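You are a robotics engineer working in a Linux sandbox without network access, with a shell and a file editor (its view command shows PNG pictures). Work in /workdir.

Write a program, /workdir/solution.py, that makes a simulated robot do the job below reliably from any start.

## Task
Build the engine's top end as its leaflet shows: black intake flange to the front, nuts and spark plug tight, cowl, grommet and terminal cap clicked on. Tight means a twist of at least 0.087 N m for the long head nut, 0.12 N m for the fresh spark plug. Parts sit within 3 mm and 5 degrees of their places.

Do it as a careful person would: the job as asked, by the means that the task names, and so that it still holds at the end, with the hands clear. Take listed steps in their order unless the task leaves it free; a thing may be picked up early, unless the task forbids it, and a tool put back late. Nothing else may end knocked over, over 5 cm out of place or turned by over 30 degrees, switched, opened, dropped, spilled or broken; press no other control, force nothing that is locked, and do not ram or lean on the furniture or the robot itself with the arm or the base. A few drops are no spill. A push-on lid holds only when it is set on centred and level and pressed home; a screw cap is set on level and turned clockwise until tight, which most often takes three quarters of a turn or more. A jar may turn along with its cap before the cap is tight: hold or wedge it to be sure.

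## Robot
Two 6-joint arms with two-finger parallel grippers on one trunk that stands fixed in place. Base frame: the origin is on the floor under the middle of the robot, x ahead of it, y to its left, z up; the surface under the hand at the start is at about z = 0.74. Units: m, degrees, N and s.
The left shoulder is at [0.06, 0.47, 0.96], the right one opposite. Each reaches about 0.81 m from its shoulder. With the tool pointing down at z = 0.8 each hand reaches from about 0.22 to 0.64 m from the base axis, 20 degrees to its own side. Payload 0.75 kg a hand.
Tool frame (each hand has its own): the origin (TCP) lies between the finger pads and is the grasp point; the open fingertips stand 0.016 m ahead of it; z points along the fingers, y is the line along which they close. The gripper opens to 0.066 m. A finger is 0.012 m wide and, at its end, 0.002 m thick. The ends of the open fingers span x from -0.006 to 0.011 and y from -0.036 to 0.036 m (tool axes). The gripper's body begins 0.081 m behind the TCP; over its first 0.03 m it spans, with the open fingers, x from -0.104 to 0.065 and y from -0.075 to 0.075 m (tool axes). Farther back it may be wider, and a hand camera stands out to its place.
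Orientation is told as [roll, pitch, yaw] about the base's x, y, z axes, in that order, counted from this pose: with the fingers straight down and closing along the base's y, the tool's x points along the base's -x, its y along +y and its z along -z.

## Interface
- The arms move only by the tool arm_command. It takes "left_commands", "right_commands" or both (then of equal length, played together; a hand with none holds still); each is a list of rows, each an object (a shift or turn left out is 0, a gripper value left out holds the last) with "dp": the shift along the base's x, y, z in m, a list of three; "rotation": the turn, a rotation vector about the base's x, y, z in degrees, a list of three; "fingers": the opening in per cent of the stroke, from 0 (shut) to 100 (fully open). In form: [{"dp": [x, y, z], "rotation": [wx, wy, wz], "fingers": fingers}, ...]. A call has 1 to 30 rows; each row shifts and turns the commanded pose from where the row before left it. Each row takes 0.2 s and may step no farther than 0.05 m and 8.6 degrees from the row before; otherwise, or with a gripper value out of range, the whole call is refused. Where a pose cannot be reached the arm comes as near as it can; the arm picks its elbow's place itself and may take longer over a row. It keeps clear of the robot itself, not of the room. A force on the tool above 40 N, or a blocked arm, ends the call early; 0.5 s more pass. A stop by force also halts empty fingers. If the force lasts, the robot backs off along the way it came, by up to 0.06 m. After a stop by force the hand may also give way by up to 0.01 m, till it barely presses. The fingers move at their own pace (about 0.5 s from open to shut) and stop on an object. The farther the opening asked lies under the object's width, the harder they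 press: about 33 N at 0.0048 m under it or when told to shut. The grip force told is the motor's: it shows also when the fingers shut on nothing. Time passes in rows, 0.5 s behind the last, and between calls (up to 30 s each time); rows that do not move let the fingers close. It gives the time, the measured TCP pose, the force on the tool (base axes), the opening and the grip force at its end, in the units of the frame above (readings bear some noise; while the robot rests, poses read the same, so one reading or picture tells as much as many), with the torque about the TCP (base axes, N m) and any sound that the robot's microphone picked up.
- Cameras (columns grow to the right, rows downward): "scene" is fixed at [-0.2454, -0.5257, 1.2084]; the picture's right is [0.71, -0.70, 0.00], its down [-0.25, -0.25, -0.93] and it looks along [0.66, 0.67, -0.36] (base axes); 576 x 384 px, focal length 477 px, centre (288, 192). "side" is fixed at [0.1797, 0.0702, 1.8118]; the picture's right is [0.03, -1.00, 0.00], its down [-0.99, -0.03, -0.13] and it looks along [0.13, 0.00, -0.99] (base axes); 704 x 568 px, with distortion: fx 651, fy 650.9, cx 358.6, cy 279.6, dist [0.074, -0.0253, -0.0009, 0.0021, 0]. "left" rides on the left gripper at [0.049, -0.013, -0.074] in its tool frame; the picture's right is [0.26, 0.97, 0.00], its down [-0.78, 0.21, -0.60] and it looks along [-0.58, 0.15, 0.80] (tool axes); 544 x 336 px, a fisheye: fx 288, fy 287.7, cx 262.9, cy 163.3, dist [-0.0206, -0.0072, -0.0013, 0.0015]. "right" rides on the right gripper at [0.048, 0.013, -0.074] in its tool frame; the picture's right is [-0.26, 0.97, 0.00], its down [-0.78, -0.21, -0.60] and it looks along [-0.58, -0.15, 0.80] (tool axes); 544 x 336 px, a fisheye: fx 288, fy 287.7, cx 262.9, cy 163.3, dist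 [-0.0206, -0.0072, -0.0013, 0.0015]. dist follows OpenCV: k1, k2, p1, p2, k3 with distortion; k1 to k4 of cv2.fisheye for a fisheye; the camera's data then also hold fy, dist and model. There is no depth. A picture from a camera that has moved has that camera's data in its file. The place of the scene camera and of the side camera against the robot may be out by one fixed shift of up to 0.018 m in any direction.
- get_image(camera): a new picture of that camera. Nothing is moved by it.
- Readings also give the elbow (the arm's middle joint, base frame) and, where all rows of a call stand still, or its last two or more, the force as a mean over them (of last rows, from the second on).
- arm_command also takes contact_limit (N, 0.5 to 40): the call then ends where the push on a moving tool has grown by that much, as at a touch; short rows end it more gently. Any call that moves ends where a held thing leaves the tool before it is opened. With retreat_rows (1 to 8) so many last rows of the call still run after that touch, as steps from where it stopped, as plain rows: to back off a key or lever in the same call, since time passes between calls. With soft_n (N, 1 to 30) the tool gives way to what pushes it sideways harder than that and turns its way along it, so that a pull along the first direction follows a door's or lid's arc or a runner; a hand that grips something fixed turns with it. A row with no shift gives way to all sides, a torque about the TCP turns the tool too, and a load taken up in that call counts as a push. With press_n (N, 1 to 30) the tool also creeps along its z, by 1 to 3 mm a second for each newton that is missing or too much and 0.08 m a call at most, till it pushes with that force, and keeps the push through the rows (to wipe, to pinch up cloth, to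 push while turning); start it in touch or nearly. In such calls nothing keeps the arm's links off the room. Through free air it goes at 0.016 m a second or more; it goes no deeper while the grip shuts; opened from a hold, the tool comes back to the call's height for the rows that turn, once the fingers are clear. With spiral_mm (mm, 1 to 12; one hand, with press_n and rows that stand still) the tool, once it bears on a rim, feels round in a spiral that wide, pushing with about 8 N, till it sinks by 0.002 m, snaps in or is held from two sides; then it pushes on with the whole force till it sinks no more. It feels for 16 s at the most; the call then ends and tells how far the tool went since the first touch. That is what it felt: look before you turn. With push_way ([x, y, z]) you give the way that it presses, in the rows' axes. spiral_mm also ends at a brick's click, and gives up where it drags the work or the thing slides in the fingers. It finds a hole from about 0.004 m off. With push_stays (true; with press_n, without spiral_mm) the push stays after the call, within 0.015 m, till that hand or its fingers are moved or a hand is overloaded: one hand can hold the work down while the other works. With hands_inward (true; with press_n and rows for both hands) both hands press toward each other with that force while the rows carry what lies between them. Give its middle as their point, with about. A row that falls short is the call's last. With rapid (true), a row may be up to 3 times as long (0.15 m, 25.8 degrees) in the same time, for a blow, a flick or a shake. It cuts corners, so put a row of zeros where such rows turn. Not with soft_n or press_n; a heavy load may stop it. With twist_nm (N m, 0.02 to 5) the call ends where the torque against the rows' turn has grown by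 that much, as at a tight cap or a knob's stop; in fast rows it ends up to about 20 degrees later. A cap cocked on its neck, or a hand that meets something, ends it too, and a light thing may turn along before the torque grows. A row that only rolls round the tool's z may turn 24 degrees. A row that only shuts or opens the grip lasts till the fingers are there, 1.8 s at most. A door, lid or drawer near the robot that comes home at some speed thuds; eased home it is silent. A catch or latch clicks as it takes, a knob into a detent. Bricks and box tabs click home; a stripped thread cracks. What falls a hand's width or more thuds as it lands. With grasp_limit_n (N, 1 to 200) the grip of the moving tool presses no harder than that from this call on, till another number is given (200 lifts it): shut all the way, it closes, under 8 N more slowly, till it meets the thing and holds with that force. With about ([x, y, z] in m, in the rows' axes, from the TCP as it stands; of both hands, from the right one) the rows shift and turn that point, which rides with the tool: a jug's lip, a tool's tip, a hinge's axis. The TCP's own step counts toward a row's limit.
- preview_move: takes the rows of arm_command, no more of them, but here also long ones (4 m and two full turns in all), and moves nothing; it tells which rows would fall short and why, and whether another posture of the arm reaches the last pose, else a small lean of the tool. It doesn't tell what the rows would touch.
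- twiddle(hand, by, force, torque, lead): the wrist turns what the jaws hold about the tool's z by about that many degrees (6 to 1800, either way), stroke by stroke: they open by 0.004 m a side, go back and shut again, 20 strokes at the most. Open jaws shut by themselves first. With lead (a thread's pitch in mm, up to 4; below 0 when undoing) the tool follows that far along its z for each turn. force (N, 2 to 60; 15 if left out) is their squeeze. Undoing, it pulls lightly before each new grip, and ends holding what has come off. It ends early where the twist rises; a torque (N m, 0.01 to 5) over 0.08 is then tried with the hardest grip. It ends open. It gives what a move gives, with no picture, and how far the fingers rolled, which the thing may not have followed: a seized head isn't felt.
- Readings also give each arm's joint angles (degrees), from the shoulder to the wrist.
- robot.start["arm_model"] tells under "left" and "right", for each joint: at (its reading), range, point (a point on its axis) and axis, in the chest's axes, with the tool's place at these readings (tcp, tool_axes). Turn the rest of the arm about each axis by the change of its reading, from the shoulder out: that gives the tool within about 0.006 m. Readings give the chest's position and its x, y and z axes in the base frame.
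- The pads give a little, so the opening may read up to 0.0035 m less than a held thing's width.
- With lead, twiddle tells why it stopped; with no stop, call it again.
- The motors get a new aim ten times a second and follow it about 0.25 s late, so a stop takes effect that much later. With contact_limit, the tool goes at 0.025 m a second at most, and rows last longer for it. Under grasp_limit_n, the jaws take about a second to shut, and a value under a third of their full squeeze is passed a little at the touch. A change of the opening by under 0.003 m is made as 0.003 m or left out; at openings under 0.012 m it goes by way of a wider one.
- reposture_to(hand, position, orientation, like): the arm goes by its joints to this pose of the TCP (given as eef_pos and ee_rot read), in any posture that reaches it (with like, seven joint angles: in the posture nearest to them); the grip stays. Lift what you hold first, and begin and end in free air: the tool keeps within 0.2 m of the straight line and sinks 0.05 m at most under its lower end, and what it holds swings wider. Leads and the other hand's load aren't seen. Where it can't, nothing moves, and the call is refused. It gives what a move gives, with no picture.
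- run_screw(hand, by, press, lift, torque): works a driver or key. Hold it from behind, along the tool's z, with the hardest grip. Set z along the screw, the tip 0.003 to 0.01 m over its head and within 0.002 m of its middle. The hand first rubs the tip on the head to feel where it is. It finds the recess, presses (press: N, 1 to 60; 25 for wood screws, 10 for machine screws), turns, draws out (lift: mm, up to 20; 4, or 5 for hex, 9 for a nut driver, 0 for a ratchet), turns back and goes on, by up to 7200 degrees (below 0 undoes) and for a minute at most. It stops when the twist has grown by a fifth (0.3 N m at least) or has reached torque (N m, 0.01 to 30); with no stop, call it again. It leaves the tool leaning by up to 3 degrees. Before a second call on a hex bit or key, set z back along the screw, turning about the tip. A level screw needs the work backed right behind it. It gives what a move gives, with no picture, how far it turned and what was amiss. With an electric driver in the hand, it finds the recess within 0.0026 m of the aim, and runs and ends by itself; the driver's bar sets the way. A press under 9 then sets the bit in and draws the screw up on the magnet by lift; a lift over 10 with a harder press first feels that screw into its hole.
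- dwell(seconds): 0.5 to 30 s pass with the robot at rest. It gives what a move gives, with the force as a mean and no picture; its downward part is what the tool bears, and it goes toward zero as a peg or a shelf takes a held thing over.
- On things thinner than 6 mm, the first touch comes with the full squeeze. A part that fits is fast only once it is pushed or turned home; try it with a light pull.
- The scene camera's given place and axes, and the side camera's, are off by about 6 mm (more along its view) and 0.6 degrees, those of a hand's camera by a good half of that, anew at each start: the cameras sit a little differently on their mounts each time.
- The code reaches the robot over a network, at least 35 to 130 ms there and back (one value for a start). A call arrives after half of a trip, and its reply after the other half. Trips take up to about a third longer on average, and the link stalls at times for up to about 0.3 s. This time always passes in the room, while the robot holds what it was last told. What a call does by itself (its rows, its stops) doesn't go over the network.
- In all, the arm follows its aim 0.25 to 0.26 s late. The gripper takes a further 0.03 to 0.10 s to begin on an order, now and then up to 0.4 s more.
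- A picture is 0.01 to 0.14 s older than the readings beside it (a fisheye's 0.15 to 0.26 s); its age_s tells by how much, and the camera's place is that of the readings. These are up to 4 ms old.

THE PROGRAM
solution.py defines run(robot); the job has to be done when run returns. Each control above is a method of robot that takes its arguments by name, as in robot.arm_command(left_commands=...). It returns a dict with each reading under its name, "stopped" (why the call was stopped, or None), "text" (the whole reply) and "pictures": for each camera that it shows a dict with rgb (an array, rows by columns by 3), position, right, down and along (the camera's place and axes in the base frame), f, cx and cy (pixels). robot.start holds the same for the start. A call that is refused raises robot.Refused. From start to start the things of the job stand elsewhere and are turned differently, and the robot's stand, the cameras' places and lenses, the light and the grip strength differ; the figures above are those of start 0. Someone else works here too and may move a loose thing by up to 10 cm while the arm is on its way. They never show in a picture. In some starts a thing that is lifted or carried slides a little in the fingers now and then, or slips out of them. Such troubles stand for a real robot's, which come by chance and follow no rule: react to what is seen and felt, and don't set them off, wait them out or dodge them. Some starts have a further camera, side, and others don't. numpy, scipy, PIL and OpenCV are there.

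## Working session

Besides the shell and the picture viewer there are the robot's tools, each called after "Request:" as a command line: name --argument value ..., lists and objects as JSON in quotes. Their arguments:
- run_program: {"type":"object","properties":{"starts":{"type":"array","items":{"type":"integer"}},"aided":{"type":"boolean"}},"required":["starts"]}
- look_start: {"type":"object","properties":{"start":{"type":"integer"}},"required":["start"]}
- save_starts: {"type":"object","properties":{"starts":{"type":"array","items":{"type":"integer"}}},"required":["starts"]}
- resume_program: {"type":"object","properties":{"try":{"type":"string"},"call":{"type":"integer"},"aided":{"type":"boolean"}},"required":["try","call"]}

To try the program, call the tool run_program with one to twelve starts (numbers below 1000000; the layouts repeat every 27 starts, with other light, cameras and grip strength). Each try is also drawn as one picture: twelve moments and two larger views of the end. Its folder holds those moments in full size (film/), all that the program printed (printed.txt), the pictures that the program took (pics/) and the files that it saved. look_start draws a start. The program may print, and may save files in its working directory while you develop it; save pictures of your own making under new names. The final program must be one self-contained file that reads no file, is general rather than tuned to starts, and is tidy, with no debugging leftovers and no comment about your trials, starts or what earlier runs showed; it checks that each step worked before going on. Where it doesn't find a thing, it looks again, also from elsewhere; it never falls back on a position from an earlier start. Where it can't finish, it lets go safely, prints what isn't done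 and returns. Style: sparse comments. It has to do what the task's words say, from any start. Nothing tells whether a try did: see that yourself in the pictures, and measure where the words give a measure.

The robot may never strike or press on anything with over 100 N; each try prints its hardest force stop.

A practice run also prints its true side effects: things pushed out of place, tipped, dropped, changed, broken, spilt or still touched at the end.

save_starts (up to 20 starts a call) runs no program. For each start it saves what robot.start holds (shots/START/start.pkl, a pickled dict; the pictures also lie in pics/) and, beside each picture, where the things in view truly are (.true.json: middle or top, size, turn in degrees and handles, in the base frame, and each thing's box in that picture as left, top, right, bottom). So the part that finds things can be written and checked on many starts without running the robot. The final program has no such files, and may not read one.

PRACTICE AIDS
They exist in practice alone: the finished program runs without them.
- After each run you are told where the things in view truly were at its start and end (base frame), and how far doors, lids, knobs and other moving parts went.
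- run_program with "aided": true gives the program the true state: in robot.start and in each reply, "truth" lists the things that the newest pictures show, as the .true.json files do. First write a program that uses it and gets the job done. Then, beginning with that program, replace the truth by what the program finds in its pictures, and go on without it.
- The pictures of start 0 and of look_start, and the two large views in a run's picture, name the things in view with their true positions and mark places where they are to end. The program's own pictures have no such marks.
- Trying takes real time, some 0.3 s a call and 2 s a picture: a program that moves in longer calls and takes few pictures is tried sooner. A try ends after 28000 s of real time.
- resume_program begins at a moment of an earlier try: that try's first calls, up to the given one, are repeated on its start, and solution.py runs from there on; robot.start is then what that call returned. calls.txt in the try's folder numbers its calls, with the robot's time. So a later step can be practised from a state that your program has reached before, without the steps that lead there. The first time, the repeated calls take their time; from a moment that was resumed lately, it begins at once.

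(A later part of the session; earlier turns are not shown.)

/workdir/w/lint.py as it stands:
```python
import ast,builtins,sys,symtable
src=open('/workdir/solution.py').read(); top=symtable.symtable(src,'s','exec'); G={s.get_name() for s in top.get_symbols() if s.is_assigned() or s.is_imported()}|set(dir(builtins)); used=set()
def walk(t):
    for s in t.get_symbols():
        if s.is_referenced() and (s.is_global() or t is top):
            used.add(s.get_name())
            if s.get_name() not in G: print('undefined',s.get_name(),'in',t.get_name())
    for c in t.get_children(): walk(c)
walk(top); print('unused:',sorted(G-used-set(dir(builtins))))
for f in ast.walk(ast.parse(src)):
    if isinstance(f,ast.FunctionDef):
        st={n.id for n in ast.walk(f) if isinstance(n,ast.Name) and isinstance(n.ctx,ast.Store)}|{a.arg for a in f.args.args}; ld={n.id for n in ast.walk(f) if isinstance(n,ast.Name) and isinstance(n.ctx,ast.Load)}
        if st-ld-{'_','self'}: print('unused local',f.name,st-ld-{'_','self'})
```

Request:
run_program --starts '[1012,1013,1014,1015,1016,1017,1018,1019,1020,1021,1022,1023]'

```text
start 1012: the program ran to its end; ended at 2874 s after 1944 calls; force stops 0; side effects: none; picture: runs/068_start1012/film.png
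truly, at the start (base frame, m): base gasket middle [0.355, 0.3, 0.756], turned -90.0 degrees; cylinder barrel middle [0.47, 0.19, 0.764], turned 45.0 degrees; copper head gasket middle [0.355, 0.215, 0.756], turned -91.0 degrees; cylinder head middle [0.437, 0.315, 0.754], turned 93.0 degrees; head washer middle [0.335, -0.129, 0.756], turned -90.0 degrees; head washer middle [0.335, -0.173, 0.756], turned -90.0 degrees; head washer middle [0.337, -0.229, 0.747], turned -103.0 degrees; head washer middle [0.335, -0.261, 0.756], turned -90.0 degrees; long head nut middle [0.482, -0.074, 0.748], turned -112.0 degrees; long head nut middle [0.4, -0.129, 0.745], turned -133.0 degrees; long head nut middle [0.283, -0.144, 0.748], turned -65.0 degrees; long head nut middle [0.491, -0.162, 0.748], turned -125.0 degrees; fresh spark plug middle [0.465, -0.12, 0.767], turned -90.0 degrees; red cowl middle [0.477, -0.236, 0.761], turned -93.0 degrees; cowl grommet middle [0.618, -0.142, 0.747], turned -105.0 degrees; terminal cap middle [0.59, -0.245, 0.749], turned -154.0 degrees
truly, at the end (base frame, m): base gasket middle [0.489, 0.03, 0.823], turned 90.0 degrees; cylinder barrel middle [0.487, 0.03, 0.848], turned -90.0 degrees; copper head gasket middle [0.489, 0.031, 0.872], turned -90.0 degrees; cylinder head middle [0.489, 0.031, 0.887], turned 90.0 degrees; head washer middle [0.51, 0.05, 0.887], turned -46.0 degrees; head washer middle [0.47, 0.01, 0.887], turned -33.0 degrees; head washer middle [0.51, 0.011, 0.887], turned -99.0 degrees; head washer middle [0.47, 0.051, 0.887], turned 104.0 degrees; long head nut middle [0.47, 0.05, 0.896], turned -99.0 degrees; long head nut middle [0.51, 0.01, 0.896], turned -118.0 degrees; long head nut middle [0.47, 0.01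, 0.896], turned -104.0 degrees; long head nut middle [0.51, 0.05, 0.896], turned -78.0 degrees; fresh spark plug middle [0.489, 0.031, 0.915], turned 180.0 degrees; red cowl middle [0.489, 0.031, 0.898], turned -90.0 degrees; cowl grommet middle [0.489, 0.031, 0.921], turned -96.0 degrees; terminal cap middle [0.489, 0.031, 0.938], turned -77.0 degrees
Trying again: the grommet slipped from the fingers.
The top end is built.

start 1013: the program ran to its end; ended at 3207 s after 2100 calls; force stops 0; side effects: none; picture: runs/068_start1013/film.png
truly, at the start (base frame, m): base gasket middle [0.404, 0.345, 0.756], turned -92.0 degrees; cylinder barrel middle [0.522, 0.285, 0.764], turned -35.0 degrees; copper head gasket middle [0.402, 0.262, 0.756], turned -93.0 degrees; cylinder head middle [0.628, 0.345, 0.754], turned 104.0 degrees; head washer middle [0.385, -0.079, 0.756], turned -90.0 degrees; head washer middle [0.385, -0.123, 0.756], turned -90.0 degrees; head washer middle [0.387, -0.154, 0.747], turned -92.0 degrees; head washer middle [0.385, -0.211, 0.756], turned -90.0 degrees; long head nut middle [0.339, 0.016, 0.748], turned -126.0 degrees; long head nut middle [0.346, -0.085, 0.745], turned -104.0 degrees; long head nut middle [0.448, -0.114, 0.748], turned -71.0 degrees; long head nut middle [0.438, -0.179, 0.748], turned -96.0 degrees; fresh spark plug middle [0.515, -0.07, 0.767], turned -90.0 degrees; red cowl middle [0.54, -0.172, 0.761], turned -105.0 degrees; cowl grommet middle [0.609, -0.056, 0.747], turned 60.0 degrees; terminal cap middle [0.621, -0.143, 0.756], turned -88.0 degrees
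truly, at the end (base frame, m): base gasket middle [0.54, 0.079, 0.823], turned -89.0 degrees; cylinder barrel middle [0.537, 0.08, 0.848], turned -90.0 degrees; copper head gasket middle [0.54, 0.081, 0.872], turned -90.0 degrees; cylinder head middle [0.54, 0.079, 0.887], turned 89.0 degrees; head washer middle [0.559, 0.1, 0.887], turned 180.0 degrees; head washer middle [0.519, 0.06, 0.887], turned -68.0 degrees; head washer middle [0.56, 0.06, 0.887], turned 132.0 degrees; head washer middle [0.519, 0.1, 0.887], turned -61.0 degrees; long head nut middle [0.52, 0.06, 0.896], turned -127.0 degrees; long head nut middle [0.52, 0.1, 0.896], turned 37.0 degrees; long head nut middle [0.56, 0.06, 0.896], turned -33.0 degrees; long head nut middle [0.56, 0.1, 0.896], turned -65.0 degrees; fresh spark plug middle [0.54, 0.079, 0.915], turned -46.0 degrees; red cowl middle [0.54, 0.079, 0.898], turned -90.0 degrees; cowl grommet middle [0.54, 0.079, 0.921], turned 46.0 degrees; terminal cap middle [0.54, 0.079, 0.938], turned -38.0 degrees
Trying again: the washer seems to have moved.
Trying again: the washer does not go on.
The top end is built.

start 1014: the program ran to its end; ended at 3031 s after 1956 calls; force stops 0; side effects: none; picture: runs/068_start1014/film.png
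truly, at the start (base frame, m): base gasket middle [0.305, 0.35, 0.756], turned -90.0 degrees; cylinder barrel middle [0.477, 0.217, 0.764], turned 108.0 degrees; copper head gasket middle [0.305, 0.26, 0.756], turned -90.0 degrees; cylinder head middle [0.425, 0.343, 0.754], turned 69.0 degrees; head washer middle [0.285, -0.079, 0.756], turned -90.0 degrees; head washer middle [0.282, -0.135, 0.747], turned -80.0 degrees; head washer middle [0.285, -0.167, 0.756], turned -90.0 degrees; head washer middle [0.285, -0.211, 0.756], turned -90.0 degrees; long head nut middle [0.406, -0.017, 0.745], turned 157.0 degrees; long head nut middle [0.358, -0.116, 0.748], turned -101.0 degrees; long head nut middle [0.247, -0.087, 0.745], turned 7.0 degrees; long head nut middle [0.447, -0.107, 0.748], turned -77.0 degrees; fresh spark plug middle [0.415, -0.07, 0.767], turned -90.0 degrees; red cowl middle [0.45, -0.173, 0.761], turned -96.0 degrees; cowl grommet middle [0.558, 0.037, 0.747], turned -127.0 degrees; terminal cap middle [0.505, -0.085, 0.756], turned -92.0 degrees
truly, at the end (base frame, m): base gasket middle [0.44, 0.08, 0.823], turned -90.0 degrees; cylinder barrel middle [0.437, 0.08, 0.848], turned -90.0 degrees; copper head gasket middle [0.44, 0.08, 0.872], turned -91.0 degrees; cylinder head middle [0.44, 0.08, 0.887], turned 89.0 degrees; head washer middle [0.42, 0.061, 0.887], turned 148.0 degrees; head washer middle [0.46, 0.06, 0.887], turned 157.0 degrees; head washer middle [0.46, 0.1, 0.887], turned 134.0 degrees; head washer middle [0.42, 0.101, 0.887], turned 141.0 degrees; long head nut middle [0.46, 0.06, 0.896], turned -80.0 degrees; long head nut middle [0.46, 0.1, 0.896], turned -21.0 degrees; long head nut middle [0.42, 0.1, 0.896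], turned -161.0 degrees; long head nut middle [0.42, 0.06, 0.896], turned 84.0 degrees; fresh spark plug middle [0.44, 0.08, 0.915], turned -121.0 degrees; red cowl middle [0.44, 0.08, 0.898], turned -91.0 degrees; cowl grommet middle [0.44, 0.08, 0.921], turned -125.0 degrees; terminal cap middle [0.44, 0.08, 0.938], turned -111.0 degrees
Trying again: the fingers missed the grommet.
The top end is built.

start 1015: the program ran to its end; ended at 3063 s after 1942 calls; force stops 0; side effects: none; picture: runs/068_start1015/film.png
truly, at the start (base frame, m): base gasket middle [0.355, 0.25, 0.756], turned -90.0 degrees; cylinder barrel middle [0.454, 0.177, 0.764], turned -46.0 degrees; copper head gasket middle [0.353, 0.165, 0.756], turned -89.0 degrees; cylinder head middle [0.391, 0.022, 0.754], turned 96.0 degrees; head washer middle [0.335, -0.179, 0.756], turned -90.0 degrees; head washer middle [0.335, -0.223, 0.756], turned -90.0 degrees; head washer middle [0.335, -0.267, 0.756], turned -90.0 degrees; head washer middle [0.338, -0.297, 0.747], turned -87.0 degrees; long head nut middle [0.403, -0.233, 0.748], turned -92.0 degrees; long head nut middle [0.438, -0.214, 0.745], turned -145.0 degrees; long head nut middle [0.385, -0.265, 0.745], turned 2.0 degrees; long head nut middle [0.389, -0.32, 0.745], turned -82.0 degrees; fresh spark plug middle [0.465, -0.17, 0.767], turned -90.0 degrees; red cowl middle [0.471, -0.299, 0.761], turned -90.0 degrees; cowl grommet middle [0.585, -0.172, 0.747], turned -101.0 degrees; terminal cap middle [0.531, -0.165, 0.756], turned -56.0 degrees
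truly, at the end (base frame, m): base gasket middle [0.49, -0.021, 0.823], turned 90.0 degrees; cylinder barrel middle [0.488, -0.02, 0.848], turned -90.0 degrees; copper head gasket middle [0.489, -0.02, 0.872], turned 90.0 degrees; cylinder head middle [0.489, -0.019, 0.887], turned 90.0 degrees; head washer middle [0.47, 0.001, 0.887], turned -91.0 degrees; head washer middle [0.51, 0.001, 0.887], turned 134.0 degrees; head washer middle [0.47, -0.04, 0.887], turned 135.0 degrees; head washer middle [0.51, -0.04, 0.887], turned -177.0 degrees; long head nut middle [0.51, 0.0, 0.896], turned -117.0 degrees; long head nut middle [0.47, -0.04, 0.896], turned -99.0 degrees; long head nut middle [0.47, 0.0, 0.896], turned -12.0 degrees; long head nut middle [0.51, -0.04, 0.896], turned -180.0 degrees; fresh spark plug middle [0.489, -0.019, 0.915], turned -75.0 degrees; red cowl middle [0.489, -0.019, 0.898], turned -91.0 degrees; cowl grommet middle [0.489, -0.019, 0.921], turned -87.0 degrees; terminal cap middle [0.489, -0.019, 0.938], turned -41.0 degrees
Trying again: the copper gasket slipped from the fingers.
The top end is built.

start 1016: the program ran to its end; ended at 3131 s after 2102 calls; force stops 0; side effects: none; picture: runs/068_start1016/film.png
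truly, at the start (base frame, m): base gasket middle [0.455, 0.3, 0.756], turned -90.0 degrees; cylinder barrel middle [0.676, 0.21, 0.764], turned 133.0 degrees; copper head gasket middle [0.455, 0.21, 0.756], turned -90.0 degrees; cylinder head middle [0.563, 0.303, 0.754], turned -26.0 degrees; head washer middle [0.435, -0.129, 0.756], turned -90.0 degrees; head washer middle [0.434, -0.161, 0.747], turned -101.0 degrees; head washer middle [0.435, -0.217, 0.756], turned -90.0 degrees; head washer middle [0.435, -0.261, 0.756], turned -90.0 degrees; long head nut middle [0.585, -0.073, 0.745], turned 118.0 degrees; long head nut middle [0.397, -0.123, 0.748], turned -95.0 degrees; long head nut middle [0.476, -0.128, 0.748], turned -77.0 degrees; long head nut middle [0.514, -0.207, 0.748], turned -115.0 degrees; fresh spark plug middle [0.555, -0.149, 0.749], turned 162.0 degrees; red cowl middle [0.608, -0.246, 0.761], turned -75.0 degrees; cowl grommet middle [0.641, -0.148, 0.747], turned -88.0 degrees; terminal cap middle [0.681, -0.199, 0.749], turned 169.0 degrees
truly, at the end (base frame, m): base gasket middle [0.589, 0.031, 0.823], turned -90.0 degrees; cylinder barrel middle [0.587, 0.03, 0.848], turned -90.0 degrees; copper head gasket middle [0.59, 0.03, 0.872], turned -91.0 degrees; cylinder head middle [0.59, 0.029, 0.887], turned -90.0 degrees; head washer middle [0.61, 0.05, 0.887], turned -46.0 degrees; head washer middle [0.61, 0.01, 0.887], turned -129.0 degrees; head washer middle [0.57, 0.01, 0.887], turned -44.0 degrees; head washer middle [0.57, 0.051, 0.887], turned -62.0 degrees; long head nut middle [0.61, 0.01, 0.896], turned -145.0 degrees; long head nut middle [0.57, 0.01, 0.896], turned 7.0 degrees; long head nut middle [0.57, 0.05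, 0.896], turned 1.0 degrees; long head nut middle [0.61, 0.05, 0.896], turned -81.0 degrees; fresh spark plug middle [0.59, 0.029, 0.915], turned -75.0 degrees; red cowl middle [0.59, 0.029, 0.898], turned -90.0 degrees; cowl grommet middle [0.59, 0.029, 0.921], turned -105.0 degrees; terminal cap middle [0.59, 0.029, 0.938], turned -126.0 degrees
Trying again: the fingers missed the spark plug.
The top end is built.

start 1017: the program ran to its end; ended at 3163 s after 2138 calls; force stops 0; side effects: none; picture: runs/068_start1017/film.png
truly, at the start (base frame, m): base gasket middle [0.354, 0.244, 0.756], turned -82.0 degrees; cylinder barrel middle [0.398, -0.03, 0.764], turned 33.0 degrees; copper head gasket middle [0.359, 0.157, 0.756], turned -89.0 degrees; cylinder head middle [0.559, 0.223, 0.754], turned 85.0 degrees; head washer middle [0.328, -0.179, 0.756], turned -89.0 degrees; head washer middle [0.335, -0.223, 0.756], turned -90.0 degrees; head washer middle [0.336, -0.267, 0.756], turned -88.0 degrees; head washer middle [0.335, -0.311, 0.756], turned -90.0 degrees; long head nut middle [0.448, -0.122, 0.748], turned -94.0 degrees; long head nut middle [0.411, -0.225, 0.745], turned 99.0 degrees; long head nut middle [0.493, -0.138, 0.748], turned -129.0 degrees; long head nut middle [0.424, -0.32, 0.748], turned -68.0 degrees; fresh spark plug middle [0.465, -0.17, 0.767], turned -90.0 degrees; red cowl middle [0.512, -0.269, 0.761], turned -148.0 degrees; cowl grommet middle [0.604, -0.12, 0.747], turned 66.0 degrees; terminal cap middle [0.54, -0.134, 0.749], turned 175.0 degrees
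truly, at the end (base frame, m): base gasket middle [0.49, -0.02, 0.823], turned 89.0 degrees; cylinder barrel middle [0.487, -0.021, 0.848], turned -89.0 degrees; copper head gasket middle [0.49, -0.019, 0.872], turned 90.0 degrees; cylinder head middle [0.49, -0.02, 0.887], turned 89.0 degrees; head washer middle [0.47, 0.0, 0.887], turned 89.0 degrees; head washer middle [0.51, 0.0, 0.887], turned -45.0 degrees; head washer middle [0.47, -0.04, 0.887], turned -43.0 degrees; head washer middle [0.51, -0.04, 0.887], turned -178.0 degrees; long head nut middle [0.47, 0.0, 0.896], turned 2.0 degrees; long head nut middle [0.51, -0.04, 0.896], turned 122.0 degrees; long head nut middle [0.47, -0.04, 0.896], turned -169.0 degrees; long head nut middle [0.51, 0.0, 0.896], turned 126.0 degrees; fresh spark plug middle [0.49, -0.02, 0.915], turned -75.0 degrees; red cowl middle [0.49, -0.02, 0.898], turned -90.0 degrees; cowl grommet middle [0.49, -0.02, 0.921], turned 63.0 degrees; terminal cap middle [0.49, -0.02, 0.938], turned 177.0 degrees
Trying again: the barrel slipped from the fingers.
Trying again: the barrel seems to have moved.
Trying again: the barrel is no longer where it was.
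Trying again: the nut is no longer where it was.
The top end is built.

start 1018: the program ran to its end; ended at 2965 s after 1953 calls; force stops 0; side effects: none; picture: runs/068_start1018/film.png
truly, at the start (base frame, m): base gasket middle [0.355, 0.3, 0.756], turned -90.0 degrees; cylinder barrel middle [0.541, 0.163, 0.764], turned -130.0 degrees; copper head gasket middle [0.355, 0.21, 0.756], turned -90.0 degrees; cylinder head middle [0.474, 0.263, 0.754], turned -71.0 degrees; head washer middle [0.335, -0.129, 0.756], turned -90.0 degrees; head washer middle [0.331, -0.161, 0.747], turned -90.0 degrees; head washer middle [0.335, -0.217, 0.756], turned -90.0 degrees; head washer middle [0.335, -0.261, 0.756], turned -90.0 degrees; long head nut middle [0.416, -0.145, 0.748], turned -100.0 degrees; long head nut middle [0.432, -0.061, 0.748], turned -66.0 degrees; long head nut middle [0.278, -0.113, 0.748], turned -68.0 degrees; long head nut middle [0.394, -0.213, 0.748], turned -57.0 degrees; fresh spark plug middle [0.465, -0.12, 0.767], turned -90.0 degrees; red cowl middle [0.475, -0.247, 0.761], turned -102.0 degrees; cowl grommet middle [0.538, -0.134, 0.747], turned -65.0 degrees; terminal cap middle [0.569, -0.252, 0.756], turned -57.0 degrees
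truly, at the end (base frame, m): base gasket middle [0.491, 0.03, 0.823], turned -90.0 degrees; cylinder barrel middle [0.487, 0.03, 0.848], turned -91.0 degrees; copper head gasket middle [0.491, 0.03, 0.872], turned -91.0 degrees; cylinder head middle [0.49, 0.03, 0.887], turned -91.0 degrees; head washer middle [0.51, 0.05, 0.887], turned -46.0 degrees; head washer middle [0.509, 0.01, 0.887], turned 90.0 degrees; head washer middle [0.47, 0.01, 0.887], turned 133.0 degrees; head washer middle [0.47, 0.05, 0.887], turned -75.0 degrees; long head nut middle [0.51, 0.01, 0.896], turned -117.0 degrees; long head nut middle [0.47, 0.05, 0.896], turned 28.0 degrees; long head nut middle [0.47, 0.01, 0.896], turned 34.0 degrees; long head nut middle [0.51, 0.05, 0.896], turned 129.0 degrees; fresh spark plug middle [0.49, 0.03, 0.915], turned -16.0 degrees; red cowl middle [0.49, 0.03, 0.898], turned 89.0 degrees; cowl grommet middle [0.49, 0.03, 0.921], turned -91.0 degrees; terminal cap middle [0.49, 0.03, 0.938], turned -4.0 degrees
Trying again: the washer seems to have moved.
The top end is built.

start 1019: the program ran to its end; ended at 2883 s after 1867 calls; force stops 0; side effects: none; picture: runs/068_start1019/film.png
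truly, at the start (base frame, m): base gasket middle [0.405, 0.3, 0.756], turned -90.0 degrees; cylinder barrel middle [0.63, 0.173, 0.764], turned -150.0 degrees; copper head gasket middle [0.405, 0.21, 0.756], turned -90.0 degrees; cylinder head middle [0.524, 0.195, 0.754], turned -81.0 degrees; head washer middle [0.385, -0.129, 0.756], turned -90.0 degrees; head washer middle [0.385, -0.173, 0.756], turned -90.0 degrees; head washer middle [0.386, -0.204, 0.747], turned -80.0 degrees; head washer middle [0.385, -0.261, 0.756], turned -90.0 degrees; long head nut middle [0.496, -0.064, 0.745], turned -139.0 degrees; long head nut middle [0.425, -0.186, 0.745], turned 119.0 degrees; long head nut middle [0.436, -0.151, 0.748], turned -64.0 degrees; long head nut middle [0.351, -0.162, 0.748], turned -89.0 degrees; fresh spark plug middle [0.515, -0.12, 0.767], turned -90.0 degrees; red cowl middle [0.509, -0.19, 0.761], turned -108.0 degrees; cowl grommet middle [0.671, -0.139, 0.747], turned -96.0 degrees; terminal cap middle [0.583, -0.148, 0.756], turned -60.0 degrees
truly, at the end (base frame, m): base gasket middle [0.539, 0.031, 0.823], turned 90.0 degrees; cylinder barrel middle [0.536, 0.03, 0.848], turned -91.0 degrees; copper head gasket middle [0.541, 0.03, 0.872], turned 90.0 degrees; cylinder head middle [0.541, 0.03, 0.887], turned -91.0 degrees; head washer middle [0.52, 0.051, 0.887], turned -62.0 degrees; head washer middle [0.52, 0.011, 0.887], turned 133.0 degrees; head washer middle [0.56, 0.01, 0.887], turned -111.0 degrees; head washer middle [0.56, 0.05, 0.887], turned -46.0 degrees; long head nut middle [0.56, 0.01, 0.896], turned -58.0 degrees; long head nut middle [0.52, 0.05, 0.896], turned -137.0 degrees; long head nut middle [0.56,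 0.05, 0.896], turned 62.0 degrees; long head nut middle [0.52, 0.01, 0.896], turned 59.0 degrees; fresh spark plug middle [0.541, 0.03, 0.915], turned -15.0 degrees; red cowl middle [0.541, 0.03, 0.898], turned -90.0 degrees; cowl grommet middle [0.541, 0.03, 0.921], turned -81.0 degrees; terminal cap middle [0.541, 0.03, 0.938], turned 3.0 degrees
The top end is built.

start 1020: the program ran to its end; ended at 2782 s after 1848 calls; force stops 0; side effects: none; picture: runs/068_start1020/film.png
truly, at the start (base frame, m): base gasket middle [0.302, 0.305, 0.756], turned -82.0 degrees; cylinder barrel middle [0.503, 0.145, 0.764], turned -128.0 degrees; copper head gasket middle [0.308, 0.208, 0.756], turned -89.0 degrees; cylinder head middle [0.477, 0.34, 0.754], turned 137.0 degrees; head washer middle [0.285, -0.129, 0.756], turned -90.0 degrees; head washer middle [0.285, -0.182, 0.751], turned -94.0 degrees; head washer middle [0.285, -0.217, 0.756], turned -90.0 degrees; head washer middle [0.285, -0.261, 0.756], turned -90.0 degrees; long head nut middle [0.479, -0.101, 0.748], turned -83.0 degrees; long head nut middle [0.347, -0.149, 0.748], turned -104.0 degrees; long head nut middle [0.243, -0.171, 0.745], turned -80.0 degrees; long head nut middle [0.232, -0.135, 0.748], turned -63.0 degrees; fresh spark plug middle [0.415, -0.12, 0.767], turned -90.0 degrees; red cowl middle [0.44, -0.25, 0.761], turned -92.0 degrees; cowl grommet middle [0.565, -0.116, 0.747], turned -82.0 degrees; terminal cap middle [0.504, -0.214, 0.756], turned -97.0 degrees
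truly, at the end (base frame, m): base gasket middle [0.44, 0.03, 0.823], turned -90.0 degrees; cylinder barrel middle [0.437, 0.03, 0.848], turned -90.0 degrees; copper head gasket middle [0.439, 0.029, 0.872], turned -90.0 degrees; cylinder head middle [0.44, 0.031, 0.887], turned 90.0 degrees; head washer middle [0.46, 0.05, 0.887], turned 134.0 degrees; head washer middle [0.46, 0.01, 0.887], turned 102.0 degrees; head washer middle [0.42, 0.01, 0.887], turned -47.0 degrees; head washer middle [0.42, 0.05, 0.887], turned 103.0 degrees; long head nut middle [0.42, 0.01, 0.896], turned -53.0 degrees; long head nut middle [0.46, 0.05, 0.896], turned 70.0 degrees; long head nut middle [0.46, 0.01, 0.896], turned -12.0 degrees; long head nut middle [0.42, 0.05, 0.896], turned -117.0 degrees; fresh spark plug middle [0.44, 0.031, 0.915], turned -135.0 degrees; red cowl middle [0.44, 0.031, 0.898], turned -90.0 degrees; cowl grommet middle [0.44, 0.031, 0.921], turned -65.0 degrees; terminal cap middle [0.44, 0.031, 0.938], turned -66.0 degrees
The top end is built.

start 1021: the program ran to its end; ended at 2947 s after 1980 calls; force stops 0; side effects: none; picture: runs/068_start1021/film.png
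truly, at the start (base frame, m): base gasket middle [0.354, 0.252, 0.756], turned -90.0 degrees; cylinder barrel middle [0.404, -0.078, 0.764], turned 86.0 degrees; copper head gasket middle [0.355, 0.16, 0.756], turned -90.0 degrees; cylinder head middle [0.533, 0.304, 0.754], turned 23.0 degrees; head washer middle [0.335, -0.179, 0.756], turned -90.0 degrees; head washer middle [0.339, -0.237, 0.747], turned -88.0 degrees; head washer middle [0.335, -0.267, 0.756], turned -90.0 degrees; head washer middle [0.335, -0.311, 0.756], turned -90.0 degrees; long head nut middle [0.464, -0.115, 0.748], turned -68.0 degrees; long head nut middle [0.377, -0.208, 0.745], turned -97.0 degrees; long head nut middle [0.278, -0.184, 0.748], turned -83.0 degrees; long head nut middle [0.378, -0.288, 0.748], turned -62.0 degrees; fresh spark plug middle [0.465, -0.17, 0.767], turned -90.0 degrees; red cowl middle [0.461, -0.268, 0.761], turned -100.0 degrees; cowl grommet middle [0.566, -0.197, 0.747], turned -118.0 degrees; terminal cap middle [0.695, -0.232, 0.756], turned -57.0 degrees
truly, at the end (base frame, m): base gasket middle [0.49, -0.02, 0.823], turned 89.0 degrees; cylinder barrel middle [0.487, -0.02, 0.848], turned -91.0 degrees; copper head gasket middle [0.491, -0.02, 0.872], turned 90.0 degrees; cylinder head middle [0.49, -0.021, 0.887], turned -90.0 degrees; head washer middle [0.51, 0.0, 0.887], turned -46.0 degrees; head washer middle [0.51, -0.04, 0.887], turned -89.0 degrees; head washer middle [0.47, -0.04, 0.887], turned 133.0 degrees; head washer middle [0.47, 0.0, 0.887], turned 89.0 degrees; long head nut middle [0.47, 0.0, 0.896], turned -1.0 degrees; long head nut middle [0.51, -0.04, 0.896], turned -105.0 degrees; long head nut middle [0.47, -0.04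, 0.896], turned -120.0 degrees; long head nut middle [0.51, 0.0, 0.896], turned 121.0 degrees; fresh spark plug middle [0.49, -0.021, 0.915], turned -75.0 degrees; red cowl middle [0.49, -0.021, 0.898], turned 90.0 degrees; cowl grommet middle [0.49, -0.021, 0.921], turned -104.0 degrees; terminal cap middle [0.49, -0.021, 0.938], turned -12.0 degrees
The top end is built.

start 1022: the program ran to its end; ended at 2861 s after 1877 calls; force stops 0; side effects: none; picture: runs/068_start1022/film.png
truly, at the start (base frame, m): base gasket middle [0.305, 0.25, 0.756], turned -90.0 degrees; cylinder barrel middle [0.409, 0.104, 0.764], turned 36.0 degrees; copper head gasket middle [0.309, 0.157, 0.756], turned -91.0 degrees; cylinder head middle [0.528, 0.293, 0.754], turned -57.0 degrees; head washer middle [0.285, -0.179, 0.756], turned -90.0 degrees; head washer middle [0.285, -0.223, 0.756], turned -90.0 degrees; head washer middle [0.285, -0.28, 0.747], turned -95.0 degrees; head washer middle [0.285, -0.311, 0.756], turned -90.0 degrees; long head nut middle [0.472, -0.169, 0.748], turned -67.0 degrees; long head nut middle [0.257, -0.132, 0.745], turned 119.0 degrees; long head nut middle [0.451, -0.33, 0.748], turned -88.0 degrees; long head nut middle [0.231, -0.199, 0.748], turned -54.0 degrees; fresh spark plug middle [0.415, -0.17, 0.767], turned -90.0 degrees; red cowl middle [0.426, -0.251, 0.761], turned -103.0 degrees; cowl grommet middle [0.56, -0.196, 0.747], turned -79.0 degrees; terminal cap middle [0.508, -0.258, 0.749], turned 171.0 degrees
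truly, at the end (base frame, m): base gasket middle [0.44, -0.019, 0.823], turned 91.0 degrees; cylinder barrel middle [0.437, -0.021, 0.848], turned -90.0 degrees; copper head gasket middle [0.44, -0.021, 0.872], turned 90.0 degrees; cylinder head middle [0.439, -0.02, 0.887], turned -91.0 degrees; head washer middle [0.42, 0.0, 0.887], turned 13.0 degrees; head washer middle [0.42, -0.04, 0.887], turned -46.0 degrees; head washer middle [0.46, -0.04, 0.887], turned -100.0 degrees; head washer middle [0.46, 0.0, 0.887], turned 165.0 degrees; long head nut middle [0.46, 0.0, 0.896], turned 10.0 degrees; long head nut middle [0.46, -0.04, 0.896], turned -101.0 degrees; long head nut middle [0.42, -0.04, 0.896], turned -53.0 degrees; long head nut middle [0.42, 0.0, 0.896], turned -120.0 degrees; fresh spark plug middle [0.439, -0.02, 0.915], turned -75.0 degrees; red cowl middle [0.439, -0.02, 0.898], turned -91.0 degrees; cowl grommet middle [0.439, -0.02, 0.921], turned -64.0 degrees; terminal cap middle [0.439, -0.02, 0.938], turned -148.0 degrees
The top end is built.

start 1023: the program ran to its end; ended at 3131 s after 2047 calls; force stops 0; side effects: none; picture: runs/068_start1023/film.png
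truly, at the start (base frame, m): base gasket middle [0.357, 0.403, 0.756], turned -87.0 degrees; cylinder barrel middle [0.549, 0.266, 0.764], turned 98.0 degrees; copper head gasket middle [0.355, 0.31, 0.756], turned -90.0 degrees; cylinder head middle [0.515, 0.39, 0.754], turned 28.0 degrees; head washer middle [0.329, -0.029, 0.756], turned -88.0 degrees; head washer middle [0.34, -0.082, 0.751], turned -93.0 degrees; head washer middle [0.338, -0.129, 0.747], turned -91.0 degrees; head washer middle [0.335, -0.161, 0.756], turned -90.0 degrees; long head nut middle [0.409, -0.007, 0.745], turned -77.0 degrees; long head nut middle [0.506, 0.022, 0.748], turned -103.0 degrees; long head nut middle [0.291, -0.101, 0.748], turned -124.0 degrees; long head nut middle [0.379, -0.153, 0.748], turned -120.0 degrees; fresh spark plug middle [0.465, -0.02, 0.767], turned -90.0 degrees; red cowl middle [0.457, -0.148, 0.761], turned -84.0 degrees; cowl grommet middle [0.604, -0.005, 0.747], turned -92.0 degrees; terminal cap middle [0.533, -0.021, 0.749], turned 173.0 degrees
truly, at the end (base frame, m): base gasket middle [0.491, 0.13, 0.823], turned -90.0 degrees; cylinder barrel middle [0.487, 0.13, 0.848], turned -90.0 degrees; copper head gasket middle [0.491, 0.13, 0.872], turned -90.0 degrees; cylinder head middle [0.49, 0.13, 0.887], turned -91.0 degrees; head washer middle [0.51, 0.15, 0.887], turned -57.0 degrees; head washer middle [0.509, 0.11, 0.887], turned -68.0 degrees; head washer middle [0.47, 0.15, 0.887], turned -47.0 degrees; head washer middle [0.47, 0.111, 0.887], turned -31.0 degrees; long head nut middle [0.47, 0.15, 0.896], turned -162.0 degrees; long head nut middle [0.47, 0.11, 0.896], turned -86.0 degrees; long head nut middle [0.51, 0.11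, 0.896], turned -33.0 degrees; long head nut middle [0.51, 0.15, 0.896], turned 35.0 degrees; fresh spark plug middle [0.49, 0.13, 0.915], turned -45.0 degrees; red cowl middle [0.49, 0.13, 0.898], turned -90.0 degrees; cowl grommet middle [0.49, 0.13, 0.921], turned -94.0 degrees; terminal cap middle [0.49, 0.13, 0.938], turned -107.0 degrees
Trying again: the nut is no longer where it was.
Trying again: the grommet seems to have moved.
The top end is built.
```

```bash
cd /workdir && cmp solution.py w/solution_068.py && echo same && python w/lint.py; wc solution.py; ls runs | tail -15
```

```text
same
unused: ['run']
  2397  15114 119644 solution.py
067_start638
067_start640
067_start641
068_start1012
068_start1013
068_start1014
068_start1015
068_start1016
068_start1017
068_start1018
068_start1019
068_start1020
068_start1021
068_start1022
068_start1023
```

```bash
cd /workdir && ls runs/068_start1017 && cat runs/068_start1017/printed.txt | head -40; grep -n "open(\|pickle\|imwrite\|np.save\|truth" solution.py
```

```text
calls.txt
film
film.png
pics
printed.txt
solution.py
Trying again: the barrel slipped from the fingers.
Trying again: the barrel seems to have moved.
Trying again: the barrel is no longer where it was.
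Trying again: the nut is no longer where it was.
The top end is built.
```

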